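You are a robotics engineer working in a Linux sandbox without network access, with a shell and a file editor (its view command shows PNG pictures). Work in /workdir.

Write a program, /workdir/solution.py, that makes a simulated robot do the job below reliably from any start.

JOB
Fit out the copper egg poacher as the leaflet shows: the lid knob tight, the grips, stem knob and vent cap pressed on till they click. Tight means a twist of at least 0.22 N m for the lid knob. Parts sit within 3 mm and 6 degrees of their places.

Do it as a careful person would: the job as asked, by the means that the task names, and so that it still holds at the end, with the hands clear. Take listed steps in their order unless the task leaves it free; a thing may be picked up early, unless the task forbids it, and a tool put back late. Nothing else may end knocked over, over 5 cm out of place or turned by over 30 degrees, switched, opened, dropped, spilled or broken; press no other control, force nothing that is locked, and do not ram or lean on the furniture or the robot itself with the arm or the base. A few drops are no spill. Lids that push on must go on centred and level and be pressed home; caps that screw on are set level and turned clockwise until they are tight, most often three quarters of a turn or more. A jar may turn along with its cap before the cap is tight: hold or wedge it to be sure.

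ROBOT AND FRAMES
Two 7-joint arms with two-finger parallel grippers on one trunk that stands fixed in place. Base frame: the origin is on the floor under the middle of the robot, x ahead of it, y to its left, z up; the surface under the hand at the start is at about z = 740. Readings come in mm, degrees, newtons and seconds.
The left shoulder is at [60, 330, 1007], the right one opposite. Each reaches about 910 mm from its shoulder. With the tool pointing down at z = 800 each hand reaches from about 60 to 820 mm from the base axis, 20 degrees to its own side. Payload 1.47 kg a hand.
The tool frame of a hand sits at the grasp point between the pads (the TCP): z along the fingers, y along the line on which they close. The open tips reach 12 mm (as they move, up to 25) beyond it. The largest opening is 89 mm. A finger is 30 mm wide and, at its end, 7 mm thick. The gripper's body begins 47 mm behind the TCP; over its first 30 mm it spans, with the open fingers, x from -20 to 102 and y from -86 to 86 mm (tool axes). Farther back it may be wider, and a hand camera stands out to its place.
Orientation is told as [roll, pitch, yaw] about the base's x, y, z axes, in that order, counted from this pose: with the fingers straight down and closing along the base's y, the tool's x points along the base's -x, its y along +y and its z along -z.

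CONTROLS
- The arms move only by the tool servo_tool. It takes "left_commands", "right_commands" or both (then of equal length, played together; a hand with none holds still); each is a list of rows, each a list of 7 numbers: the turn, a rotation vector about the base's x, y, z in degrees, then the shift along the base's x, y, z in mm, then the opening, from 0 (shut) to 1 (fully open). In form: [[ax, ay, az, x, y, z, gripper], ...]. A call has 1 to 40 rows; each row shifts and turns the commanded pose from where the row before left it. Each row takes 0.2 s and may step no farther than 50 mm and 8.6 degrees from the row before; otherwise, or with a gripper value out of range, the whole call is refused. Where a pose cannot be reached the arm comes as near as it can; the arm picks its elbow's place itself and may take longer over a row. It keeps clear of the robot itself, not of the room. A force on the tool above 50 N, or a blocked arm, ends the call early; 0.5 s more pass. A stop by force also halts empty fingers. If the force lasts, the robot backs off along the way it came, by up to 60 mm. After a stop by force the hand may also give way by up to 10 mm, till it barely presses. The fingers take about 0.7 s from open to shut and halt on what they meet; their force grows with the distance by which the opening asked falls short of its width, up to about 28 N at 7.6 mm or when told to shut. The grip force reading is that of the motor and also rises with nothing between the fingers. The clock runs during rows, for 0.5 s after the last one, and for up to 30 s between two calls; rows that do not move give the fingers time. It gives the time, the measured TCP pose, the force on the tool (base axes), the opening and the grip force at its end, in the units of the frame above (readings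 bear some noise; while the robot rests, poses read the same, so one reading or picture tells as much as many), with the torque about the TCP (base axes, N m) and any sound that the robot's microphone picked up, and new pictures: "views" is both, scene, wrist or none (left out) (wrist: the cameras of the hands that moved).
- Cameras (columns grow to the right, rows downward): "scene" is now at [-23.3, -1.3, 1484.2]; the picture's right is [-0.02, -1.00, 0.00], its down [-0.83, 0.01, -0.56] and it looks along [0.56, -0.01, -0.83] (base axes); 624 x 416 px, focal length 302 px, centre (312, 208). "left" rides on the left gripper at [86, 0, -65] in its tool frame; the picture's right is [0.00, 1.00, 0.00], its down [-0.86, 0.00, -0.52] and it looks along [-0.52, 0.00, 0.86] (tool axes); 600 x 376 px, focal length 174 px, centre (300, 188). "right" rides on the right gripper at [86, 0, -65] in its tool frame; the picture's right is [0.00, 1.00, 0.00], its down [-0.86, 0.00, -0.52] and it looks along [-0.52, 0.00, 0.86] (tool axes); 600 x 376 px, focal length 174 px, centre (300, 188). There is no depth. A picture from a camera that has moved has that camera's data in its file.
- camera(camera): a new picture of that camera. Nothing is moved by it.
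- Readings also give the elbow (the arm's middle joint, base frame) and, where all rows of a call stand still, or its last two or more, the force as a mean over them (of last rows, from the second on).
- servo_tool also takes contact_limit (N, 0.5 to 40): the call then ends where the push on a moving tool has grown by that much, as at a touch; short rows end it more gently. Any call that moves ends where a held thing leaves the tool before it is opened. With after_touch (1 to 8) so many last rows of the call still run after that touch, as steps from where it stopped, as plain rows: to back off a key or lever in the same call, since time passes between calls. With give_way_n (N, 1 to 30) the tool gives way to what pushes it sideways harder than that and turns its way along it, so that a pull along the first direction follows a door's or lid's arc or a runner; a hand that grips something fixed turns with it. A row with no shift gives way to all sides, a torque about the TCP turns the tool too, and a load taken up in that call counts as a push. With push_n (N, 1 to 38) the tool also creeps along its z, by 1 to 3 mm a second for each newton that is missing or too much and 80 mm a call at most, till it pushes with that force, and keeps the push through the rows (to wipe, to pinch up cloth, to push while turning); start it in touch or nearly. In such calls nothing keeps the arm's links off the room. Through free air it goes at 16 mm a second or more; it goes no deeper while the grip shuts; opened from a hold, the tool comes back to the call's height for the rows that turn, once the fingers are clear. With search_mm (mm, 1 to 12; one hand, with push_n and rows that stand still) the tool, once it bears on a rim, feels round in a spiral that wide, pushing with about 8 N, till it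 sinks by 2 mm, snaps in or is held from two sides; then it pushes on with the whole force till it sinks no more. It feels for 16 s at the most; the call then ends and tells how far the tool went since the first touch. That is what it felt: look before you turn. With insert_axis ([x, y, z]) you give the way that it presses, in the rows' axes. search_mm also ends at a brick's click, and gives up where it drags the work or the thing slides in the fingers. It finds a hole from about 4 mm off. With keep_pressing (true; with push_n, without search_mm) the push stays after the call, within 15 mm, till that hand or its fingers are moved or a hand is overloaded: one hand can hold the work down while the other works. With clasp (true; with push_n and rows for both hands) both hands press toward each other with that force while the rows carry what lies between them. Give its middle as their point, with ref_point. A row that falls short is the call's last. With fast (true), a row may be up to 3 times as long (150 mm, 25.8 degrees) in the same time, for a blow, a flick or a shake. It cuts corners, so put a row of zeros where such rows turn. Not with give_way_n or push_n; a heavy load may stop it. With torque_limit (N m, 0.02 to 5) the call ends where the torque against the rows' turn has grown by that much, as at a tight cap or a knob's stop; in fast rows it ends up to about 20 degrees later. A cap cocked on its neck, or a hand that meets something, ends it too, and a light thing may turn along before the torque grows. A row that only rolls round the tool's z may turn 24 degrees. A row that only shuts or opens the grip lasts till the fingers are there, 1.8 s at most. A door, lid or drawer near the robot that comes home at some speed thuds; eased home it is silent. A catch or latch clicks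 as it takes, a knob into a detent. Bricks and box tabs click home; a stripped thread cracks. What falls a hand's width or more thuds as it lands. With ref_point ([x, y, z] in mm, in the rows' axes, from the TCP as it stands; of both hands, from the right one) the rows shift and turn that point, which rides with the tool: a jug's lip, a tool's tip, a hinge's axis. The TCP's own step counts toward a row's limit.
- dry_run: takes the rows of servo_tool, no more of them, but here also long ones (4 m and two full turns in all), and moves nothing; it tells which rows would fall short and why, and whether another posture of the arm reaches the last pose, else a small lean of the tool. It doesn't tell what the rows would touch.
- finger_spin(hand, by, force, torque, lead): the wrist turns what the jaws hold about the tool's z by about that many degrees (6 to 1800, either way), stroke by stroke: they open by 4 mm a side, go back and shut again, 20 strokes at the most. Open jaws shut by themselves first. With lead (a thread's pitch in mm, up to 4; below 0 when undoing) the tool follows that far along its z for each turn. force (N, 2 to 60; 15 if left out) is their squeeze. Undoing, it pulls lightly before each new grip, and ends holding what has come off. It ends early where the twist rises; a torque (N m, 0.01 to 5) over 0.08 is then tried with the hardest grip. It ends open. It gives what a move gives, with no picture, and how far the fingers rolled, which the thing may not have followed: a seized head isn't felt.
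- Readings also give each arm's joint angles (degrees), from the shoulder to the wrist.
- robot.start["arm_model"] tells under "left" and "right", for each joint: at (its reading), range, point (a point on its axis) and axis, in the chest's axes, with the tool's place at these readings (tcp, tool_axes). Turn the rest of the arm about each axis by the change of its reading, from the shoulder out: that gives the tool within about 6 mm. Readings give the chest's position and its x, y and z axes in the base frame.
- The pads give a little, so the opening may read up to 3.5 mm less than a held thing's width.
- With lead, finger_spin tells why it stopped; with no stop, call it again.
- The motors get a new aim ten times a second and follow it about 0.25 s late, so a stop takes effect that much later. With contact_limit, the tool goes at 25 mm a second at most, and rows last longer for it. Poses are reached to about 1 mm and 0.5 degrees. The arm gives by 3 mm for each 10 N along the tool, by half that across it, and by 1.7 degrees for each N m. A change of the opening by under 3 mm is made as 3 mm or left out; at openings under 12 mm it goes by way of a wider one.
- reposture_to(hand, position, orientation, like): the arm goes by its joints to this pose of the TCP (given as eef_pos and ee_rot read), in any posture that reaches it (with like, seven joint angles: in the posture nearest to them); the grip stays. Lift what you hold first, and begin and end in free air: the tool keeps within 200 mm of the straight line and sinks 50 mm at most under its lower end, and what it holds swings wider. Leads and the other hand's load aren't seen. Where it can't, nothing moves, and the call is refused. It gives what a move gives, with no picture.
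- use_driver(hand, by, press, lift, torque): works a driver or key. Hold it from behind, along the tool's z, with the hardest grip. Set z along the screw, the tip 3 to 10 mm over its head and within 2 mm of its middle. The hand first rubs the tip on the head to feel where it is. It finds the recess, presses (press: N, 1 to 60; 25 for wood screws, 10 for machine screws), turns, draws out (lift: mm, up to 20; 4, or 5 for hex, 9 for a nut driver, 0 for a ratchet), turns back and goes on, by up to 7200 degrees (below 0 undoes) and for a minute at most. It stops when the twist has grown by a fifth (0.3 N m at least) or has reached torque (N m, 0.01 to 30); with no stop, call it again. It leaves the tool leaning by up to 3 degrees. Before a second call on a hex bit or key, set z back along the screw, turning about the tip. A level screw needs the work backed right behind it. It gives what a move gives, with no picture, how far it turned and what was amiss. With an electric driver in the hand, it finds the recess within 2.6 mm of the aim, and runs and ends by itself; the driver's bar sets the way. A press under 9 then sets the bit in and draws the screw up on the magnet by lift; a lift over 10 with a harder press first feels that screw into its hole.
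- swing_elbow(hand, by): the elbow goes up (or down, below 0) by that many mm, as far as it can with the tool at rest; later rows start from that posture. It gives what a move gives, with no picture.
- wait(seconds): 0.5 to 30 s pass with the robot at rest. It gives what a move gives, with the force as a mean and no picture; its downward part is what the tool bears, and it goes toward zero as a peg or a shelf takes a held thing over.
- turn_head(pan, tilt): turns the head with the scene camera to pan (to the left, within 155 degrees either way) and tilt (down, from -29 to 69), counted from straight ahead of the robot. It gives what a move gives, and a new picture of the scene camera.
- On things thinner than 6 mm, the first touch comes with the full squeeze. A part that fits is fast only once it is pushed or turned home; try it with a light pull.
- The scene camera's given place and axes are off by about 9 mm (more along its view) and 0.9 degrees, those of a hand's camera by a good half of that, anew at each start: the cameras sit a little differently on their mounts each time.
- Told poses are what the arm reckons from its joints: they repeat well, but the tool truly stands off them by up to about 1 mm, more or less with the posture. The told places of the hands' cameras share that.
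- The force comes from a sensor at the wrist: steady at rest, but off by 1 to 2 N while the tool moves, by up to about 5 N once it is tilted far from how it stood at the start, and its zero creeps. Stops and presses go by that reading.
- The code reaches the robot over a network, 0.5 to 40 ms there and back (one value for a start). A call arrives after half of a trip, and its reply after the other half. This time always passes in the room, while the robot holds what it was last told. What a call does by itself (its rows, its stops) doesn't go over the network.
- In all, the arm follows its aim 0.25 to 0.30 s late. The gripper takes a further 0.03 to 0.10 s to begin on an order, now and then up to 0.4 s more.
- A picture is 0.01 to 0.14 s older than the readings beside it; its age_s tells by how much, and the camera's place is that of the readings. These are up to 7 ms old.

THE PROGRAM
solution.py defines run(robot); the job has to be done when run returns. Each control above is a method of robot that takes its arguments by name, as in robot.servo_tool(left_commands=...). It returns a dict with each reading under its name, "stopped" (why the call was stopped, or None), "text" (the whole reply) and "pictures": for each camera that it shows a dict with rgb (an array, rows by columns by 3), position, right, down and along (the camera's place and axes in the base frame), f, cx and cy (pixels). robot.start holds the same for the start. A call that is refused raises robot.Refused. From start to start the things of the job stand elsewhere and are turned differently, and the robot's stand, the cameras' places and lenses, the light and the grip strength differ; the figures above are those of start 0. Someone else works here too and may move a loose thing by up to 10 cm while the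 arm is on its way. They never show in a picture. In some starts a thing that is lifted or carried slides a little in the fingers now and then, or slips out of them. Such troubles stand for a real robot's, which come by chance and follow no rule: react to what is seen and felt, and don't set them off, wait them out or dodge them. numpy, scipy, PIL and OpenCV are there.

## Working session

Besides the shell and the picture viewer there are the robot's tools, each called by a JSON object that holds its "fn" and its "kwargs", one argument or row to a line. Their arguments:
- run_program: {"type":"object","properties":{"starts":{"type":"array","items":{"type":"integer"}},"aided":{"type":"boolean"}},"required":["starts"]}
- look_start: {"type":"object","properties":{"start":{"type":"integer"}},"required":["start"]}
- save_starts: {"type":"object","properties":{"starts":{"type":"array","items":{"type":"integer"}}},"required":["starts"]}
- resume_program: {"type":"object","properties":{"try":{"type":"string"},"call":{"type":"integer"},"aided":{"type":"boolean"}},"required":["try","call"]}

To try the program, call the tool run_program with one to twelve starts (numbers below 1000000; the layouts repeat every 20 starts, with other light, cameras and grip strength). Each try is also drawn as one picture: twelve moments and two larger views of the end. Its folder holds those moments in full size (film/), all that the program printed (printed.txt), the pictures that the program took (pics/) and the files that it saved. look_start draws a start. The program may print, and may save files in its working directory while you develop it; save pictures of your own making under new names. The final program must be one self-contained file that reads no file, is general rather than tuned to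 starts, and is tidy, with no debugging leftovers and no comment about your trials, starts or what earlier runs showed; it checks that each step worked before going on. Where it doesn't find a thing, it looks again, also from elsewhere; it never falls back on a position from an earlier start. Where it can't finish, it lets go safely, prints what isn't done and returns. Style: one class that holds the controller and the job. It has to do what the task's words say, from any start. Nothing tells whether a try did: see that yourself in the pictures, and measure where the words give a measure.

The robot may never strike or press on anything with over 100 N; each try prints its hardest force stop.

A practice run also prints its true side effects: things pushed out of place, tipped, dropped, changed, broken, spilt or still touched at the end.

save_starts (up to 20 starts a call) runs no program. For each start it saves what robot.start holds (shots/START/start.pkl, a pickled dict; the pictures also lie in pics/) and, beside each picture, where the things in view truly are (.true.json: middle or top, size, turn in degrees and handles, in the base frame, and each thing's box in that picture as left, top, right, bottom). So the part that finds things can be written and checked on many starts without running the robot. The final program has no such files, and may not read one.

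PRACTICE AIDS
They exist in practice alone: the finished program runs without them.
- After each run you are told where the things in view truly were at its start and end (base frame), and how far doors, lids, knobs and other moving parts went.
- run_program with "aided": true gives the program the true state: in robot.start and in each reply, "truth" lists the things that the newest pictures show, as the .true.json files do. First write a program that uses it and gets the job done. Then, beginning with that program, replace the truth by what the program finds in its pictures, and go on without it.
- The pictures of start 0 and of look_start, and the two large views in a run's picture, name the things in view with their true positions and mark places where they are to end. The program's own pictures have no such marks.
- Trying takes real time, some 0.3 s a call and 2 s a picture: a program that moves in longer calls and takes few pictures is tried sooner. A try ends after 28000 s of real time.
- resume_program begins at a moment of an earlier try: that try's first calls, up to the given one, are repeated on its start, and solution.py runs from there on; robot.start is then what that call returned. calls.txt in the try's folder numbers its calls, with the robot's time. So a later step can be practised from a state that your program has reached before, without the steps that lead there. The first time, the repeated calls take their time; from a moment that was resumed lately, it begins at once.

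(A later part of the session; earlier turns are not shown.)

```bash
cd /workdir; ls; wc -l src/*.py; cat src/00_head.py src/10_motion.py
```

```text
__pycache__
pics
runs
shots
solution.py
src
start0
w
  202 src/00_head.py
  228 src/10_motion.py
  177 src/20_vision.py
  278 src/30_survey.py
  163 src/40_plan.py
  265 src/50_work.py
 1313 total
"""Fits out the copper egg poacher as its leaflet shows.

Lengths are in mm and angles in degrees, in the robot's base frame.  A thing's
pose is (x, y, z of its underside, yaw).
"""
import math
from types import SimpleNamespace as Record

import cv2
import numpy as np
from scipy.ndimage import gaussian_filter1d, map_coordinates
from scipy.spatial.transform import Rotation

SIDES = {"left": 1, "right": -1}
TABLE = 740.0
FULL_OPEN = 88.8
UP = np.array([0.0, 0.0, 1.0])
FINGERS_DOWN = np.diag([-1.0, 1.0, -1.0])


def wrap(angle, period=360.0):
    return (angle + period / 2) % period - period / 2


def heading(angle):
    return np.array([math.cos(math.radians(angle)), math.sin(math.radians(angle)), 0.0])


def bearing(vector):
    return math.degrees(math.atan2(vector[1], vector[0]))


def apart(a, b):
    return math.hypot(a[0] - b[0], a[1] - b[1])


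def tool_axes(yaw, pitch=0.0, roll=0.0):
    return Rotation.from_euler("xyz", [roll, pitch, yaw], degrees=True).as_matrix() @ FINGERS_DOWN


def placed(points, pose):
    """Points of a thing's own frame in the base frame."""
    c, s, _ = heading(pose[3])
    return np.asarray(points, float) @ np.array([[c, s, 0], [-s, c, 0], [0, 0, 1]]) + pose[:3]


def within(frame, local):
    """A pose that is given in a thing's own frame, in the base frame."""
    return np.r_[placed(local[:3], frame), frame[3] + local[3]]


def relative(frame, pose):
    return within([0, 0, 0, -frame[3]], pose - [*frame[:3], 0])


def without(things, *others):
    return [thing for thing in things if not any(thing is other for other in others)]


def fingertip(opening):
    """How far the fingertips reach beyond the TCP: the linkage swings them forward as it shuts."""
    return math.sqrt(55 ** 2 - (opening / 2 - 9) ** 2) - 30


def hand_outline(opening):
    """Points on the outside of a hand, in its tool frame."""
    tip, half = fingertip(opening), opening / 2
    finger = [(0, 0), (0, 7), (15, 7), (16, 13), (30, 13), (38, 21), (47, 31), (56, 41), (75, 41)]
    points = [(x, side * (half + out), tip - back)
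              for side in (-1, 1) for back, out in finger for x in (-16, 0, 16)]
    points += [(x, y, -47) for x in (-20, 10, 40, 70, 102) for y in (-46, -15, 15, 46)]
    points += [(x, y, z) for x in (-42, 30, 106) for y in (-50, 0, 50) for z in (-80, -130)]
    points += [(*50 * heading(a)[:2], z) for a in range(0, 360, 45) for z in (-190, -260)]
    return np.array(points, float)


def ramp(values, zero, one):
    return np.clip((values - zero) / (one - zero), 0.0, 1.0)


def best_change(misfits, damping, scale, swell=0.5):
    """The change of some values that brings most misfits (in pixels) near zero, and the misfits then.

    Blur makes all edges look a little farther out or in, which is allowed for up to swell.
    """
    now = misfits(np.zeros(len(damping)))
    slopes = np.array([misfits(step) - now for step in 0.01 * np.eye(len(damping))]).T / 0.01
    left, bias = now, 0.0
    for width in scale * np.array([8, 4, 3, 2, 1.5, 1, 1, 1, 1, 1]):
        weights = 1 / (1 + (left / width) ** 2)
        weighted = slopes.T * weights
        change = np.linalg.solve(weighted @ slopes + np.diag(np.square(damping)), -weighted @ (now - bias))
        bias = np.clip(np.average(now + slopes @ change, weights=weights), -swell, swell)
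        left = now + slopes @ change - bias
    return change, left


def rings(*circles, at=(0.0, 0.0), count=72):
    """Points on level circles, each given by its radius and height."""
    a = np.linspace(0, 2 * math.pi, count, endpoint=False)
    return np.vstack([np.c_[at[0] + r * np.cos(a), at[1] + r * np.sin(a), np.full(count, z)] for r, z in circles])


def rounded(radius, top, bevel):
    """The circles of a cylinder's rounded upper edge."""
    return [(radius - bevel * (1 - math.cos(a)), top - bevel * (1 - math.sin(a))) for a in np.radians([0, 30, 60, 90])]


def box(xs, ys, zs):
    return np.array([(x, y, z) for x in xs for y in ys for z in zs], float)


def outline(colour, points, hole=False):
    """A convex piece of a thing whose edge shows in a picture where that colour ends."""
    return Record(colour=colour, points=points, hole=hole)


def kind(name, colour, spot, posts, body=(), marks=(), signs=(), period=0, count=1):
    """What a sort of thing looks like.

    spot: a height, and the radii of a ring of its colour and of a ring around it.
    posts: upright cylinders (x, y, top, radius) that cover it.
    body, marks: its outlines that don't, and that do, show how it is turned.
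    signs: a colour, points where it should be strong and points where it should be weak.
    """
    return Record(name=name, colour=colour, spot=spot, posts=np.array(posts, float), body=list(body),
                  marks=list(marks), signs=signs, period=period, count=count)


LUG, LUG_TOP, VENT = 111.0, 54.0, 42.0
HOLES = [48.2 * heading(a) for a in (45, 135, 225, 315)]
GRIP_SHAPE = np.vstack([rings((3, 0.3), (4.9, 4.5), *rounded(4.9, 12.3, 1.8), at=(x, y), count=12)
                        for x in (-8.8, 8.8) for y in (-22.8, 22.8)])
LEAFLET = Record(width=420.0, top=262.0, depth=195.0, lean=math.radians(30), margin=5.0)

PAN = kind("pan", "grey", (66, 0, 86, 98, 107),
           [(0, 0, 66, 93)] + [(x, y, 69, 19) for x in (-LUG, LUG) for y in (-15, 15)],
           body=[outline("grey", rings((91.3, 66)))],
           marks=[outline("grey", box((85 * s, 122.8 * s), (-23.5, 23.5), (51, 54))) for s in (-1, 1)],
           signs=("grey", box((-118, -108, 108, 118), range(-21, 22, 6), [54]),
                  box((-112, 112), (-36, -28, 28, 36), [54])), period=180)
GRIP = kind("side grip", "black", (12, 0, 12, 35, 42), [(0, y, 15, 18) for y in (-14, 0, 14)],
            marks=[outline("black", GRIP_SHAPE)],
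            signs=("black", box((-10, 0, 10), (-25, -19, 19, 25), [10]), box((-20, 20), (-20, -10, 10, 20), [10])),
            period=180, count=2)
RACK = kind("rack", "grey", (2, 0, 80, 88, 98), [(0, 0, 2, 84), (0, 0, 24, 7)],
            body=[outline("grey", rings((83.6, 1), (83.6, 2)))],
            marks=[outline("grey", rings((24.6, 1), at=hole, count=48), hole=True) for hole in HOLES],
            signs=("grey", np.vstack([rings((28, 2), at=hole, count=12) for hole in HOLES]),
                   np.vstack([rings((21, 2), at=hole, count=12) for hole in HOLES])), period=90)
STEM_KNOB = kind("stem knob", "blue", (9, 0, 8, 15, 21), [(0, 0, 14, 10)],
                 body=[outline("blue", rings((10, 0), *rounded(10, 14, 3)))])
CUP = kind("egg cup", "grey", (24, 0, 26, 33, 40), [(0, 0, 26, 28), (25, 0, 42, 8)],
           body=[outline("grey", rings((28.1, 24.8), (28.1, 25.6)))],
           marks=[outline("light", box((23.5, 26.5), (-7, 7), [42]))],
           signs=("light", box([25], range(-6, 7, 2), [42]), box([25], range(-6, 7, 2), (27, 30))),
           period=360, count=4)
LID = kind("lid", "copper", (12, 15, 75, 97, 106),
           [(0, 0, 10, 92), (0, 0, 18, 75), (0, 0, 24, 50), (0, 0, 44, 7), (VENT, 0, 31, 4)],
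           body=[outline("grey", rings((91.5, 8.1))), outline("copper", rings((82.4, 8.8)))],
           marks=[outline("steel", rings((3, 22), (3, 30.5), at=(VENT, 0), count=24))],
           signs=("steel", rings((1.5, 30), (1, 26), at=(VENT, 0), count=6), rings((9, 24), at=(VENT, 0), count=12)),
           period=360)
COLLAR = kind("collar", "yellow", (8, 10, 19, 26, 32), [(0, 0, 9, 21)],
              body=[outline("yellow", rings((20.8, 0), (20.8, 8.5)))])
LID_KNOB = kind("lid knob", "black", (20, 0, 15, 25, 32), [(0, 0, 26, 17)],
                body=[outline("black", rings((11.5, 0), (16.9, 14.2), *rounded(16.9, 25.3, 2.7)))])
VENT_CAP = kind("vent cap", "red", (9, 0, 6, 13, 19), [(0, 0, 14, 8)],
                body=[outline("red", rings((7.4, 0), *rounded(7.4, 13.7, 2.7)))])
KINDS = (PAN, LID, RACK, CUP, GRIP, LID_KNOB, COLLAR, STEM_KNOB, VENT_CAP)


def step(what, base, places, holds, entry, rest, fixing=None, seated=None):
    """A step of the leaflet.

    places: where the parts go, in the frame of the base that takes them.
    holds: ways to hold the part (width, height of the fingertips, turn of the hand against the part or None
        for any); it is fitted in the first, the others only serve to shift it.
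    entry, rest: how far above its place it first can touch anything, and where a light push leaves it.
    seated: its outlines that show once it is in place.
    """
    return Record(kind=what, base=base, places=np.array(places, float), holds=holds, entry=entry, rest=rest,
                  fixing=fixing, seated=seated or what.body + what.marks)


STEPS = (
    step(GRIP, PAN, [(LUG, 0, LUG_TOP, 0), (-LUG, 0, LUG_TOP, 0)], [(56.2, 2, 0), (28, 2, 90)], 9, 0.8, "press"),
    step(RACK, PAN, [(0, 0, 42, 0)], [(12.9, 4, None)], 26, 0,
         seated=[outline(None, rings((24.6, 2), at=hole, count=48)) for hole in HOLES]),
    step(STEM_KNOB, RACK, [(0, 0, 16, 0)], [(19.5, 2.3, None)], 9, 1.1, "press"),
    step(CUP, RACK, [(*hole[:2], -21.4, bearing(hole)) for hole in HOLES], [(56.2, 19, 0), (56.2, 19, None)], 52, 5.6,
         seated=[outline("light", rings((28.1, 25.6))), *CUP.marks]),
    step(LID, PAN, [(0, 0, 60, 0), (0, 0, 60, 180)], [(14, 25, None)], 14, 0, seated=LID.body[1:] + LID.marks),
    step(COLLAR, LID, [(0, 0, 23.8, 0)], [(41.7, 2, None)], 21, 0),
    step(LID_KNOB, LID, [(0, 0, 33, 0)], [(33.5, 10, None)], 11, 3.8, "screw"),
    step(VENT_CAP, LID, [(VENT, 0, 22.5, 0)], [(14.6, 2, None)], 9, 1.0, "press"),
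)
STEP_OF = {each.kind.name: each for each in STEPS}
TIGHT = 0.29
NEAREST, FARTHEST = 245.0, 685.0


class PoacherJob:
    """The controller of the robot and the job."""

    def __init__(self, robot):
        self.robot = robot
        self.now = robot.start
        self.arms = {hand: self.read_arm(hand) for hand in SIDES}
        self.aim = {hand: self.tcp(hand) for hand in SIDES}
        self.opening = {hand: FULL_OPEN for hand in SIDES}
        self.parking = {hand: self.posture(hand, self.arms[hand].point[0] + [240, 70 * side, 70], 120 * side)
                        for hand, side in SIDES.items()}
        self.mounts = {camera: np.zeros(6) for camera in ("scene", *SIDES)}
        self.things = []
        self.table = self.leaflet = None
        self.table_colour = {}
        self.held = {hand: None for hand in SIDES}

    # ------------------------------------------------------------------ readings

    def tcp(self, hand):
        return np.array(self.now[hand + "_eef_pos"], float)

    def yaw(self, hand):
        return self.now[hand + "_ee_rot"][2]

    def axes(self, hand):
        roll, pitch, yaw = self.now[hand + "_ee_rot"]
        return tool_axes(yaw, pitch, roll)

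    def width(self, hand):
        return self.now[hand + "_grip_width"]

    def push(self, hand):
        return self.now[hand + "_wrist_force"][2]

    def twist(self, hand):
        return self.now[hand + "_torque"][2]

    def heard_click(self):
        return any(line.startswith("heard") and ("snap" in line or "click" in line)
                   for line in self.now["text"].splitlines())

    def joints(self, hand):
        return np.array(self.now[hand + "_joint angles"], float)

    # ---------------------------------------------------------------- kinematics

    def read_arm(self, hand):
        model = self.robot.start["arm_model"][hand]
        chest = np.array(self.robot.start["chest position"])
        axis = np.array(model["axis"])
        axis /= np.linalg.norm(axis, axis=1)[:, None]
        return Record(at=np.array(model["at"]), axis=axis, point=np.array(model["point"]) + chest,
                      cross=np.array([np.cross(np.eye(3), a) for a in axis]), range=np.array(model["range"]),
                      tcp=np.array(model["tcp"]) + chest, tool=np.array(model["tool_axes"]).T)

    def forward(self, hand, joints):
        """The TCP, the tool's axes, and a point and the axis of each joint."""
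        arm = self.arms[hand]
        turn, shift, points, axes = np.eye(3), np.zeros(3), [], []
        for axis, point, cross, angle in zip(arm.axis, arm.point, arm.cross, np.radians(joints - arm.at)):
            points.append(turn @ point + shift)
            axes.append(turn @ axis)
            step = np.eye(3) + math.sin(angle) * cross + (1 - math.cos(angle)) * cross @ cross
            shift = shift + turn @ (point - step @ point)
            turn = turn @ step
        return turn @ arm.tcp + shift, turn @ arm.tool, np.array(points), np.array(axes)

    def posture(self, hand, place, yaw, pitch=0.0, roll_limit=162.0):
        """Joint angles for a pose with the elbow straight up, or None if it isn't well within reach."""
        arm, side, goal = self.arms[hand], SIDES[hand], tool_axes(yaw, pitch)
        azimuth = bearing(place - arm.point[0])
        joints = np.array([-side * azimuth, 0, 0, 130, 0, 45, wrap(side * (yaw - azimuth) - 180)])
        moving = [0, 1, 3, 4, 5, 6]
        for _ in range(25):
            tcp, tool, points, axes = self.forward(hand, joints)
            error = np.r_[place - tcp, 150 * np.cross(tool.T, goal.T).sum(0)]
            if np.abs(error).max() < 0.03:
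                joints[6] = wrap(joints[6])
                within = np.all((joints >= arm.range[:, 0]) & (joints <= arm.range[:, 1]))
                return joints if within and 38 <= joints[3] <= 177 and abs(joints[6]) <= roll_limit else None
            jacobian = np.radians(np.vstack([np.cross(axes, tcp - points).T, 300 * axes.T]))[:, moving]
            step = np.linalg.solve(jacobian.T @ jacobian + 1e-3 * np.eye(6), jacobian.T @ error)
            joints[moving] += step * min(1.0, 25 / np.abs(step).max())
        return None

    # ----------------------------------------------------------------- clearance

    def links(self, hand, joints):
        """Spheres (x, y, z, radius) that cover an arm from its foot to its hand."""
        tcp, tool, points, _ = self.forward(hand, joints)
        foot = np.r_[points[0][:2], TABLE]
        chain = [(foot, points[0], 70), (points[0], points[3], 75), (points[3], points[5], 60),
                 (points[6], tcp + tool @ [25, 0, -50], 90)]
        return np.array([np.r_[a + share * (b - a), radius]
                         for a, b, radius in chain for share in np.linspace(0, 1, 6)])

    def room(self, points, skip=()):
        """How far each point is from the leaflet and from the things on the table."""
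        gaps = np.full(len(points), 500.0)
        posts = [np.c_[placed(thing.kind.posts[:, :3], thing.pose), thing.kind.posts[:, 3]]
                 for thing in without(self.things, *skip)]
        if posts:
            posts = np.vstack(posts)
            offset = points[:, None] - posts[:, :3]
            gaps = np.maximum(np.hypot(offset[..., 0], offset[..., 1]) - posts[:, 3], offset[..., 2]).min(1)
        if self.leaflet is not None:
            offset = points - self.leaflet[:3]
            behind, across = offset @ heading(self.leaflet[3]), offset @ heading(self.leaflet[3] + 90)
            before = offset[:, 2] * math.sin(LEAFLET.lean) - behind * math.cos(LEAFLET.lean)
            outside = [np.abs(across) - LEAFLET.width / 2, offset[:, 2] - LEAFLET.top, before, behind - LEAFLET.depth]
            gaps = np.minimum(gaps, np.max(outside, 0) - LEAFLET.margin)
        return gaps

    def clearance(self, hand, joints, opening=None, skip=()):
        """The least gap between an arm, with what it holds, and everything else.

        With an opening it tells of a planned pose, for which the other arm will be parked.
        """
        tcp, tool, _, _ = self.forward(hand, joints)
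        points = hand_outline(self.width(hand) if opening is None else opening)
        load = self.held[hand]
        if load is not None:
            points, skip = np.vstack([points, load.outline]), (*skip, load.thing)
        points = tcp + points @ tool.T
        own = self.links(hand, joints)
        other = next(self.links(name, self.joints(name) if opening is None else self.parking[name])
                     for name in SIDES if name != hand)
        spheres = np.vstack([own[:6], other])
        to_arms = np.linalg.norm(points[:, None] - spheres[:, :3], axis=2) - spheres[:, 3]
        between = np.linalg.norm(own[6:18, None, :3] - other[:, :3], axis=2) - own[6:18, 3:] - other[:, 3]
        forearm = self.room(own[12:18, :3], skip) - own[12:18, 3]
        return min(self.room(points, skip).min(), to_arms.min(), between.min(), forearm.min())

    # -------------------------------------------------------------------- motion

    def note(self, hand, reply, aim=None):
        """Takes in the reply to a move, and whether the hand still has what it held."""
        self.now = reply
        self.aim[hand] = self.tcp(hand) if aim is None or reply["stopped"] else aim
        load = self.held[hand]
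        if load is not None and self.width(hand) < load.width - 4:
            self.held[hand] = None
            self.things = without(self.things, load.thing)
            raise RuntimeError(f"the {load.thing.kind.name} slipped out of the {hand} hand")
        return reply["stopped"]

    def servo(self, hand, shift=(0, 0, 0), turn=0.0, stride=15.0, rest=0, **options):
        """Shifts a hand and turns it about the vertical in even rows; tells why it stopped, if it did."""
        grip = min(1.0, self.opening[hand] / FULL_OPEN)
        count = min(40 - rest, max(1, math.ceil(np.linalg.norm(shift) / stride), math.ceil(abs(turn) / 8)))
        row = [0.0, 0.0, *(float(value) / count for value in (turn, *shift)), grip]
        reply = self.robot.servo_tool(**{hand + "_commands": [row] * count + [[0.0] * 6 + [grip]] * rest}, **options)
        return self.note(hand, reply, None if "push_n" in options else self.aim[hand] + shift)

    def feel_to(self, hand, place):
        """Goes slowly to a place, and stops at the first light touch."""
        shift = place - self.aim[hand]
        return self.servo(hand, shift, stride=max(1.0, np.linalg.norm(shift) / 24), contact_limit=3.5)

    def set_opening(self, hand, opening):
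        if opening != self.opening[hand]:
            self.opening[hand] = opening
            self.servo(hand)

    def swing(self, hand, joints):
        """Goes to a posture by the joints."""
        tcp, tool, _, _ = self.forward(hand, joints)
        orientation = Rotation.from_matrix(tool @ FINGERS_DOWN).as_euler("xyz", degrees=True)
        reply = self.robot.reposture_to(hand=hand, position=tcp.tolist(), orientation=orientation.tolist(),
                                        like=joints.tolist())
        if self.note(hand, reply, tcp):
            raise RuntimeError(f"the {hand} arm was stopped: {reply['stopped']}")

    def way_is_clear(self, hand, stations):
        """Whether the arm keeps its distance all along a chain of postures."""
        first, last = (self.clearance(hand, stations[i]) for i in (0, -1))
        start, goal = (self.forward(hand, stations[i])[0] for i in (0, -1))
        for a, b in zip(stations, stations[1:]):
            length = np.linalg.norm(self.forward(hand, a)[0] - self.forward(hand, b)[0])
            for share in np.linspace(0, 1, 3 + int(length / 25 + abs(a[6] - b[6]) / 15))[1:]:
                joints = a + share * (b - a)
                tcp = self.forward(hand, joints)[0]
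                needed = min(18.0, first - 2 + apart(tcp, start) / 4, last - 2 + apart(tcp, goal) / 4)
                if self.clearance(hand, joints) < needed or tcp[2] < min(start[2], goal[2]) - 10:
                    return False
        return True

    def travel(self, hand, place, yaw, pitch=0.0):
        """Goes through free air to a pose, by the lowest way that is clear."""
        goal = self.posture(hand, place, yaw, pitch, roll_limit=172)
        if goal is None:
            raise RuntimeError(f"the {hand} hand can't reach {np.round(place)}")
        here, start, shoulder = self.tcp(hand), self.joints(hand), self.arms[hand].point[0]

        def station(over, height, like, reach):
            """The posture at a height over a point, drawn within the arm's reach."""
            azimuth = bearing(over - shoulder)
            spot = shoulder + np.clip(apart(over, shoulder), 230, reach) * heading(azimuth)
            joints = self.posture(hand, np.r_[spot[:2], height], azimuth + 180)
            return None if joints is None else np.r_[joints[:6], like[6]]

        def routes():
            yield []
            for height in (820, 850, 880, 910, 940, 980, 1080):
                for reach in (720, 660, 560, 430):
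                    rise = station(here, max(height, here[2]), start, reach)
                    fall = station(place, max(height, place[2]), goal, reach)
                    yield from ([rise], [fall], [rise, fall])

        for route in routes():
            if all(joints is not None for joints in route) and self.way_is_clear(hand, [start, *route, goal]):
                for joints in route:
                    if np.abs(joints - self.joints(hand)).max() > 1 and np.abs(joints - goal).max() > 1:
                        self.swing(hand, joints)
                self.swing(hand, goal)
                return
        raise RuntimeError(f"there is no clear way for the {hand} hand")

    def park(self, hand):
        """Takes an arm out of the way of the other one and of the head camera."""
        place = self.forward(hand, self.parking[hand])[0]
        if np.linalg.norm(self.tcp(hand) - place) > 20:
            self.travel(hand, place, 120 * SIDES[hand])

    def make_way_for(self, hand):
        self.park("left" if hand == "right" else "right")
```

```bash
cd /workdir; cat src/20_vision.py src/30_survey.py
```

```text
    # ------------------------------------------------------------------ pictures

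    def snap(self, camera):
        return self.develop(camera, self.robot.camera(camera=camera)["pictures"][camera])

    def develop(self, camera, picture):
        """A picture with its camera, its colours against the table's, and the part that the hand hides."""
        left, _, right = np.linalg.svd([picture["right"], picture["down"], picture["along"]])
        view = Record(camera=camera, rgb=picture["rgb"].astype(np.float32), f=picture["f"], axes=left @ right,
                      origin=np.array(picture["position"], float),
                      centre=np.array([picture["cx"], picture["cy"]]) - 0.5)
        view.open = np.ones(view.rgb.shape[:2], np.uint8)
        if camera in SIDES:
            self.mask_hand(view)
        logs = np.log(cv2.GaussianBlur(view.rgb, (0, 0), 0.7) + 8)
        pixels, seen = self.pixels(view, box(range(150, 900, 10), range(-600, 600, 10), [TABLE]))
        samples = logs[tuple(pixels[seen].round().astype(int).T[::-1])]
        bluish = samples[(samples[:, 2] - samples[:, 0] > 0.13) & (samples[:, 2] - samples[:, 1] > 0.05)]
        if len(bluish) >= 60 or camera not in self.table_colour:
            self.table_colour[camera] = np.median(np.c_[bluish[:, ::2] - bluish[:, 1:2], bluish[:, 1]], 0)
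        red, blue, light = (logs[..., 0] - logs[..., 1], logs[..., 2] - logs[..., 1], logs[..., 1])
        red, blue, light = (values - float(usual) for values, usual in zip((red, blue, light), self.table_colour[camera]))
        warm = red - blue
        vivid = ramp(warm, 0.6, 0.9)
        hue = np.degrees(np.arctan2(-blue - 0.1, red - 0.1))
        grey = ramp(warm, 0.08, 0.24) * (1 - vivid)
        view.colours = {
            "light": light,
            "table": 1 - ramp(np.maximum(np.abs(warm + 0.03) - 0.03, np.abs(red + blue)), 0.1, 0.22),
            "grey": grey,
            "black": np.maximum(0.5 * grey, ramp(light, -0.4, -1.1)),
            "steel": 1 - vivid,
            "white": ramp(warm, 0.08, 0.24) * ramp(light, 0.0, 0.35),
            "blue": ramp(-warm, 0.15, 0.5),
            "red": vivid * ramp(hue, 30, 18),
            "copper": vivid * ramp(hue, 15, 27) * ramp(hue, 66, 56),
            "yellow": vivid * ramp(hue, 52, 64),
        }
        return view

    def mask_hand(self, view):
        hand = view.camera
        half, tip = self.width(hand) / 2, fingertip(self.width(hand))
        pieces = [piece * [1, side, 1] for side in (-1, 1) for piece in (
            box((-15, 15), (half, half + 13), (tip, tip - 38)),
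            np.vstack([box((-18, 18), (half - 2, half + 22), [tip - 34]), box((-22, 22), (5, half + 44), [-50])]))]
        if self.held[hand] is not None:
            pieces.append(self.held[hand].outline)
        margin = 3 if self.mounts[hand].any() else 18
        view.fingers = view.open
        for number, piece in enumerate(pieces):
            if number == 4:
                view.open = view.fingers.copy()
            hull = cv2.convexHull(self.project(view, self.tcp(hand) + piece @ self.axes(hand).T).astype(np.int32))
            cv2.fillConvexPoly(view.open, hull, 0)
            cv2.polylines(view.open, [hull], True, 0, 2 * margin)

    def lens(self, view, mount=None):
        """Where a camera truly is and how it is turned, given how it sits on its mount."""
        mount = self.mounts[view.camera] if mount is None else mount
        return view.origin + mount[:3] @ view.axes, cv2.Rodrigues(np.radians(mount[3:]))[0] @ view.axes

    def project(self, view, points, mount=None):
        origin, axes = self.lens(view, mount)
        local = (points - origin) @ axes.T
        return view.centre + view.f * local[..., :2] / np.maximum(local[..., 2:], 1.0)

    def pixels(self, view, points):
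        """Where points fall in a picture, and which of them it shows, at not too flat an angle."""
        pixels, rays = self.project(view, points), view.origin - points
        return pixels, self.shown(view.open, pixels) & (rays[..., 2] > 0.48 * np.linalg.norm(rays, axis=-1))

    @staticmethod
    def shown(mask, pixels):
        corner = np.array(mask.shape[::-1]) - 4
        columns, rows = np.moveaxis(np.clip(pixels, 0, corner).astype(int), -1, 0)
        return np.all((pixels > 3) & (pixels < corner), -1) & (mask[rows, columns] > 0)

    @staticmethod
    def sample(image, pixels):
        return map_coordinates(image, [pixels[..., 1], pixels[..., 0]], order=1, mode="nearest")

    # --------------------------------------------------------------- model fitting

    def trace(self, view, shape, pose, others=()):
        """Points round a shape's outline in a picture: in its own frame, in pixels, and their normals."""
        corners = self.project(view, placed(shape.points, pose))
        hull = cv2.convexHull(corners.astype(np.float32), returnPoints=False)[:, 0]
        sides = corners[np.roll(hull, -1)] - corners[hull]
        lengths = np.maximum(np.linalg.norm(sides, axis=1), 1e-9)
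        along = np.linspace(0, lengths.sum(), int(np.clip(lengths.sum() / 1.5, 16, 240)), endpoint=False)
        side = np.searchsorted(np.cumsum(lengths), along, side="right")
        share = ((along - np.cumsum(lengths)[side]) / lengths[side] + 1)[:, None]
        points = shape.points[hull[side]] * (1 - share) + shape.points[np.roll(hull, -1)[side]] * share
        pixels, keep = self.pixels(view, placed(points, pose))
        normals = (sides / lengths[:, None])[side] @ [[0, -1], [1, 0]]
        for other in others:
            if other is not shape and other.colour == shape.colour and not (other.hole or shape.hole):
                cover = cv2.convexHull(self.project(view, placed(other.points, pose)).astype(np.float32))[:, 0]
                outward = (np.roll(cover, -1, 0) - cover) @ [[0, -1], [1, 0]]
                outward /= np.maximum(np.linalg.norm(outward, axis=1), 1e-9)[:, None]
                keep &= (pixels @ outward.T - (cover * outward).sum(1)).max(1) > 1.0
        return points[keep], pixels[keep], normals[keep] * (-1 if shape.hole else 1)

    def match(self, view, shapes, pose, window):
        """Pairs the outlines of a thing with the nearest edges in a picture."""
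        offsets = np.arange(-window - 3, window + 3.01, 0.25)
        pairs, sought = [(np.zeros((0, 3)), np.zeros((0, 2)), np.zeros((0, 2)))], 0
        for shape in shapes:
            points, pixels, normals = self.trace(view, shape, pose, shapes)
            if not len(points):
                continue
            across = pixels[:, None] + offsets[:, None] * normals[:, None]
            profile = np.stack([self.sample(view.rgb[..., c], across) for c in range(3)], -1)
            slope = 4 * gaussian_filter1d(profile, 2.5, axis=1, order=1)
            each = np.arange(len(points))
            if shape.colour is None:
                steep = np.linalg.norm(slope, axis=-1) * (np.abs(offsets) <= window)
                good = steep.max(1) > 3
            else:
                fall = -4 * gaussian_filter1d(self.sample(view.colours[shape.colour], across), 3, axis=1, order=1)
                border = 12 + fall[:, 12:-12].argmax(1)
                good = fall[each, border] > 0.12
                contrast = profile[each, border + 8] - profile[each, border - 5]
                steep = np.maximum(np.einsum("ijc,ic->ij", slope, contrast), 0)
                steep[np.abs(offsets - offsets[border][:, None]) > 2] = 0
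            peak = np.clip(steep.argmax(1), 1, len(offsets) - 2)
            before, top, after = (steep[each, peak + k] for k in (-1, 0, 1))
            good &= (before > 0) & (after > 0)
            offset = offsets[peak] + 0.125 * (before - after) / np.minimum(before - 2 * top + after, -1e-6)
            pairs.append((points[good], normals[good], (pixels + offset[:, None] * normals)[good]))
            sought += len(points)
        points, normals, edges = (np.vstack(column) for column in zip(*pairs))
        return Record(view=view, points=points, normals=normals, edges=edges, sought=sought)

    def misfit(self, match, pose, mount=None):
        return ((self.project(match.view, placed(match.points, pose), mount) - match.edges) * match.normals).sum(1)

    def fit(self, views, shapes, pose, windows=(4, 2, 1.5), free=(1, 1, 0, 1)):
        """Moves a thing's model onto its edges; gives the pose and the share of the outline that bears it out."""
        pose, free = np.array(pose, float), np.array(free, float)
        for window in windows:
            matches = [self.match(view, shapes, pose, window) for view in views]
            if sum(len(match.points) for match in matches) < 8:
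                return pose, 0.0
            change, left = best_change(lambda change: np.concatenate([self.misfit(match, pose + free * change)
                                                                      for match in matches]),
                                       [0.05, 0.05, 0.15, 0.05], 0.2 * window)
            pose = pose + free * change
        return pose, np.sum(np.abs(left) < 0.8) / max(sum(match.sought for match in matches), 16)

    def find_turn(self, views, what, pose):
        """Tries all turns of a thing for the one at which its signs stand out best."""
        colour, strong, weak = what.signs
        yaws = np.arange(0.0, what.period, 3.0)
        points = np.array([placed(np.vstack([strong, weak]), np.r_[pose[:3], yaw]) for yaw in yaws])
        evidence = np.zeros(len(yaws))
        for view in views:
            pixels, seen = self.pixels(view, points)
            values = self.sample(view.colours[colour], pixels) * seen
            means = [values[:, part].sum(1) / np.maximum(seen[:, part].sum(1), 1)
                     for part in (slice(len(strong)), slice(len(strong), None))]
            evidence += (means[0] - means[1]) * seen.mean(1) ** 2
        return np.r_[pose[:3], yaws[evidence.argmax()]]

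    def locate(self, views, what, pose, lift=False):
        """The pose of a thing that lies about there, turned any way."""
        windows = (9, 4, 2, 1.5) if what.spot[2] > 50 else (5, 3, 2, 1.5)
        if what.body:
            pose, score = self.fit(views, what.body, pose, windows[:2], free=(1, 1, lift, 0))
            if score < 0.25:
                return pose, score
            windows = windows[1:]
        if what.period:
            pose = self.find_turn(views, what, pose)
        return self.fit(views, what.body + what.marks, pose, windows, (1, 1, lift, what.period > 0))

    # ----------------------------------------------------------------- detection

    def on_table(self, points, inset=0.0):
        offset = points[..., :2] - self.table.centre
        return np.all(np.abs(offset @ self.table.axes.T) < self.table.half - inset, -1)

    @staticmethod
    def overlap(thing, place):
        posts = placed(thing.kind.posts[:, :3], thing.pose)
        return bool(np.any(np.hypot(*(posts[:, :2] - place[:2]).T) < thing.kind.posts[:, 3] + 4))

    def spots(self, view, what, level):
        """Places where a patch of a thing's colour and size stands alone against the table."""
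        height, *radii = what.spot
        cell = radii[-1] / 7
        reach = np.abs(self.table.axes.T) @ self.table.half + radii[-1]
        low, high = self.table.centre - reach, self.table.centre + reach
        if view.camera in SIDES:
            span = 1.3 * (view.origin[2] - TABLE) + 60
            low, high = np.maximum(low, view.origin[:2] - span), np.minimum(high, view.origin[:2] + span)
        columns, rows = (np.arange(a, max(b, a + 20 * cell), cell) for a, b in zip(low, high))
        origin, axes = self.lens(view)
        lens = np.array([[view.f, 0, view.centre[0]], [0, view.f, view.centre[1]], [0, 0, 1]])
        plane = np.c_[[cell, 0, 0], [0, cell, 0], np.r_[low, level + height] - origin]
        plan = cv2.warpPerspective(view.colours[what.colour] * view.open, lens @ axes @ plane,
                                   (len(columns), len(rows)), flags=cv2.INTER_LINEAR | cv2.WARP_INVERSE_MAP)
        distance = cell * np.hypot(*np.mgrid[-7:8, -7:8])
        inner, outer = ((distance >= a) & (distance <= b) for a, b in (radii[:2], radii[2:]))
        score = cv2.GaussianBlur(cv2.filter2D(plan, -1, inner / inner.sum() - outer / outer.sum()), (0, 0), 0.7)
        peaks = np.argwhere((score > 0.3) & (score == cv2.dilate(score, np.ones((7, 7), np.uint8))))
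        found = []
        for row, column in sorted(peaks.tolist(), key=lambda peak: -score[peak[0], peak[1]]):
            place = np.array([columns[column], rows[row], level, 0.0])
            pixels, seen = self.pixels(view, placed(rings((radii[2], height), (radii[3], height), count=24), place))
            if (self.on_table(place, 5) and seen.mean() > 0.55 and (place[:3] - origin) @ axes[2] > 0
                    and self.sample(view.colours["table"], pixels[seen]).mean() > 0.35):
                found.append(place)
        return found[:what.count + 5]

    def detect(self, view, kinds=KINDS, known=(), level=TABLE):
        """Sightings of the things that a picture shows, other than the known ones."""
        found = []
        for what in kinds:
            for spot in self.spots(view, what, level):
                if any(self.overlap(other, spot) for other in (*known, *(f for f in found if f.score > 0.75))):
                    continue
                inside = self.project(view, placed(rings((what.spot[2] * 0.8, what.spot[0]), count=24), spot))
                darker, lighter = np.percentile(self.sample(view.colours["light"], inside), [25, 75])
                if what.colour == "black" and darker > -0.35 or what is CUP and lighter < -0.5:
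                    continue
                pose, score = self.locate([view], what, spot, lift=True)
                if score > 0.55 and apart(pose, spot) < what.spot[2] + 8 and abs(pose[2] - level) < 30:
                    eye, middle = self.lens(view)[0], pose[:3] + what.spot[0] * UP
                    ray = (middle - eye) / (middle - eye)[2]
                    found.append(Record(kind=what, score=score, view=view, apparent=pose,
                                        pose=pose + np.r_[ray * (level - pose[2]), 0]))
        return self.sift(sorted(found, key=lambda seen: -seen.score - seen.kind.spot[2] / 400))

    def sift(self, candidates, known=()):
        """Leaves out each thing that would share its room with a known or an earlier one."""
        kept = []
        for thing in candidates:
            if not any(self.overlap(other, thing.pose) or self.overlap(thing, other.pose) for other in (*known, *kept)):
                kept.append(thing)
        return kept

    def gather(self, sightings, known=()):
        """Makes things of the sightings that agree, the best attested first."""
        things = []
        for seen in sorted(sightings, key=lambda seen: -seen.score):
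            same = [thing for thing in things if thing.kind is seen.kind and apart(thing.pose, seen.pose) < 36]
            if not same:
                same = [Record(kind=seen.kind, pose=seen.pose.copy(), base=None, sightings=[],
                               shapes=seen.kind.body + seen.kind.marks)]
                things += same
            thing = min(same, key=lambda thing: apart(thing.pose, seen.pose))
            thing.sightings.append(seen)
            thing.pose[:2] = np.mean([seen.pose[:2] for seen in thing.sightings], 0)
        things.sort(key=lambda thing: -sum((seen.score - 0.4) ** 2 for seen in thing.sightings))
        return self.sift(things, known)

    def find_table(self, view):
        """The table's top, as the rectangle round the largest patch of its colour."""
        patch = cv2.morphologyEx(((view.colours["table"] > 0.5) & (view.colours["light"] > -0.6)).astype(np.uint8),
                                 cv2.MORPH_OPEN, np.ones((7, 7), np.uint8))
        contour = max(cv2.findContours(patch, cv2.RETR_EXTERNAL, cv2.CHAIN_APPROX_SIMPLE)[0], key=cv2.contourArea)
        origin, axes = self.lens(view)
        rays = np.c_[(contour[:, 0] - view.centre) / view.f, np.ones(len(contour))] @ axes
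        corners = origin + rays * (TABLE - origin[2]) / np.minimum(rays[:, 2:], -0.1)
        centre, size, angle = cv2.minAreaRect(corners[:, :2].astype(np.float32))
        self.table = Record(centre=np.array(centre), half=np.array(size) / 2,
                            axes=np.array([heading(angle)[:2], heading(angle + 90)[:2]]))

    def find_leaflet(self, view):
        """The middle of the leaflet's foot, and the way that it leans."""
        back = LEAFLET.top * math.tan(LEAFLET.lean)
        half = LEAFLET.width / 2
        sheet = np.array([(0, -half, 0), (0, half, 0), (back, half, LEAFLET.top), (back, -half, LEAFLET.top)])
        shares = np.linspace(0, 1, 10, endpoint=False)[:, None, None]
        border = (sheet + shares * (np.roll(sheet, -1, 0) - sheet)).reshape(-1, 3) - sheet.mean(0)
        white = cv2.GaussianBlur(view.colours["white"], (0, 0), 2)
        feet = box(range(350, 1150, 14), range(-500, 500, 16), [TABLE])
        feet = feet[self.on_table(feet)]
        tries = []
        for yaw in range(-40, 41, 5):
            inner, outer = (self.project(view, feet[:, None] + placed(sheet.mean(0) + scale * border, [0, 0, 0, yaw]))
                            for scale in (0.92, 1.1))
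            score = (self.sample(white, inner) - self.sample(white, outer)).mean(1)
            tries.append((score.max(), yaw, score.argmax()))
        score, yaw, foot = max(tries)
        if score > 0.3:
            self.leaflet, _ = self.fit([view], [outline("white", sheet)], np.r_[feet[foot], yaw], (6, 4, 2))

    def calibrate(self, camera, things, things_move):
        """Finds how a camera sits on its mount, from the things that its pictures show."""
        places = np.array([thing.pose * [1, 1, 1, 0] for thing in things])
        sightings = [(k, thing.kind.body or thing.kind.marks, seen)
                     for k, thing in enumerate(things) for seen in thing.sightings]
        poses = [seen.apparent for _, _, seen in sightings]

        def moved(change):
            shifts = things_move * np.pad(change[6:].reshape(-1, 2), ((0, 0), (0, 2)))
            return [places[k] + shifts[k] + [0, 0, 0, seen.apparent[3]] for k, _, seen in sightings], shifts

        for scale in (2.0, 0.6, 0.3, 0.3):
            matches = [self.match(seen.view, shapes, pose, 1.5 if scale > 1 else 2.5)
                       for (_, shapes, seen), pose in zip(sightings, poses)]
            change, left = best_change(
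                lambda change: np.concatenate([self.misfit(match, pose, self.mounts[camera] + change[:6])
                                               for match, pose in zip(matches, moved(change)[0])]),
                [0.1] * 3 + [1.0] * 3 + [0.02] * 2 * len(things), scale)
            poses, shifts = moved(change)
            self.mounts[camera], places = self.mounts[camera] + change[:6], places + shifts
        return np.median(np.abs(left))

    # ---------------------------------------------------------------- the layout

    def loose(self, what=None):
        """The parts that lie about."""
        return [thing for thing in self.things if thing.base is None and thing.kind is not PAN
                and (what is None or thing.kind is what)]

    def fitted(self, what):
        return [thing for thing in self.things if thing.kind is what and (thing.base is not None or what is PAN)]

    def assembly(self):
        return without(self.things, *self.loose())

    def anchor(self):
        """What shows best where the poacher stands: its lid once that is on, else the pan."""
        return next(iter(self.fitted(LID) + self.fitted(PAN)), None)

    def relocate(self, thing, pose):
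        """Notes a thing's new pose; what is fitted to it goes along."""
        thing.pose = pose
        for other in self.things:
            if other.base is thing:
                self.relocate(other, within(pose, other.local))

    def relocate_poacher(self, pose):
        """Notes the anchor's new pose for the whole poacher."""
        anchor, pan = self.anchor(), self.fitted(PAN)[0]
        if anchor is pan:
            pose = np.r_[pose[:3], pan.pose[3] + wrap(pose[3] - pan.pose[3], 180)]
        self.relocate(pan, within(pose, relative(anchor.pose, pan.pose)))

    def in_sight(self, views, thing):
        """The views that show a thing from near by."""
        points = placed(rings((thing.kind.spot[2], thing.kind.spot[0]), count=12), thing.pose)
        return [view for view in views if self.pixels(view, points)[1].mean() > 0.7
                and apart(view.origin, thing.pose) < 1.2 * (view.origin[2] - TABLE) + 40]

    def review(self, views):
        """Brings the layout up to date with some pictures; gives the things that aren't where they were."""
        anchor = self.anchor()
        missed, confirmed = [], []
        for thing in self.loose() + [anchor] * (anchor is not None):
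            showing = self.in_sight(views, thing)
            if showing:
                pose, score = self.fit(showing, thing.shapes, thing.pose)
                (confirmed if score > 0.45 else missed).append(thing)
                if score > 0.45 and len(showing) > 1 and thing is not anchor:
                    thing.pose = pose
        if not without([anchor], *missed):
            level = anchor.pose[2]
            for new in self.gather([seen for view in views for seen in self.detect(view, [anchor.kind], level=level)]):
                pose, score = self.locate([seen.view for seen in new.sightings], anchor.kind, new.pose)
                if score > 0.5:
                    self.relocate_poacher(pose)
                    break
        known = without(self.things, *without(missed, anchor))
        for new in self.gather([seen for view in views for seen in self.detect(view, known=known)], known):
            new.pose, score = self.locate([seen.view for seen in new.sightings], new.kind, new.pose)
            if score < (0.5 if len(new.sightings) > 1 else 0.7):
                continue
            if sum(thing.kind is new.kind for thing in self.things) == new.kind.count:
                doubtful = without(self.loose(new.kind), *confirmed)
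                if not doubtful or len(new.sightings) == 1 and len(without(doubtful, *missed)) == len(doubtful):
                    continue
                gone = min(doubtful, key=lambda thing: apart(thing.pose, new.pose) + 200 * len(without([thing], *missed)))
                self.things = without(self.things, gone)
            new.sightings = []
            self.things.append(new)
            confirmed.append(new)
        return missed

    def tour(self, hand, middle):
        """Pictures of a hand's half of the table and of its middle, from all sides."""
        side, shoulder, views = SIDES[hand], self.arms[hand].point[0], []
        for offset, height, turns in (((-70, 290 * side), 1000, (-135, -45, 45, 135)), ((-30, 0), 930, (120, 0, -120))):
            azimuth = bearing(middle + offset - shoulder[:2])
            place = shoulder + np.clip(apart(middle + offset, shoulder), 300, 640) * heading(azimuth)
            for turn in turns:
                self.travel(hand, np.r_[place[:2], height], azimuth + 180 + side * turn)
                views.append(self.snap(hand))
        return views

    def survey(self):
        """Looks over the whole table with all cameras, and calibrates those that aren't yet."""
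        for hand in SIDES:
            self.park(hand)
        scene = self.snap("scene")
        self.find_table(scene)
        self.find_leaflet(scene)
        sightings = self.detect(scene)
        middle = next((seen.pose[:2] for seen in sightings if seen.kind is PAN), self.table.centre - [80, 0])
        for hand in SIDES:
            self.set_opening(hand, FULL_OPEN)
            views = self.tour(hand, middle)
            self.park(hand)
            if not self.mounts[hand].any():
                things = self.gather([seen for view in views for seen in self.detect(view) if seen.score > 0.65])
                things = [thing for thing in things if len(thing.sightings) > 1]
                if not things:
                    raise RuntimeError(f"the {hand} hand's camera shows nothing of the poacher")
                self.calibrate(hand, things, things_move=True)
            self.things = without(self.things, *without(self.review(views), self.anchor()))
        if not self.mounts["scene"].any():
            for thing in self.things:
                thing.sightings = [seen for seen in sightings if seen.kind is thing.kind and seen.score > 0.65
                                   and apart(seen.pose, thing.pose) < 50][:1]
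            self.calibrate("scene", [thing for thing in self.things if thing.sightings], things_move=False)
            self.find_table(scene)
            self.find_leaflet(scene)

    def look(self, hand, thing, last_yaw=0.0, at=None):
        """Two pictures of a thing, or of a point at it, from sides as nearly opposite as can be."""
        target = np.r_[(thing.pose if at is None else at)[:2], thing.pose[2] + thing.kind.posts[:, 2].max()]
        shoulder, load = self.arms[hand].point[0], self.held[hand]
        ahead, above = (0, 75) if load is None else (18, load.outline[:, 2].max() + 30)
        best = None
        for height in target[2] + above + np.arange(0, 121, 20):
            stands = []
            for turn in range(0, 360, 30):
                yaw = last_yaw + turn
                place = target + ahead * heading(yaw)
                place = shoulder + np.clip(apart(place, shoulder), NEAREST, FARTHEST) * heading(bearing(place - shoulder))
                place[2] = height
                ray = (target - place + 86 * heading(yaw)) / (height + 65 - target[2])
                joints = self.posture(hand, place, yaw, roll_limit=170)
                if (joints is not None and -0.05 < ray @ heading(yaw) < 0.8 and abs(ray @ heading(yaw + 90)) < 0.8
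                        and self.clearance(hand, joints) > 14):
                    stands.append(Record(place=place, yaw=yaw, ray=ray, detour=abs(wrap(turn))))
            for first in stands:
                for second in without(stands, first):
                    merit = min(np.linalg.norm(first.ray - second.ray), 1.5) - second.detour / 600 - height / 400
                    if best is None or merit > best[0]:
                        best = merit, first, second
            if len(stands) > 8:
                break
        if best is None:
            raise RuntimeError(f"the {hand} hand can't get a look at the {thing.kind.name}")
        views = []
        for stand in best[1:]:
            self.travel(hand, stand.place, stand.yaw)
            views.append(self.snap(hand))
        return views
```

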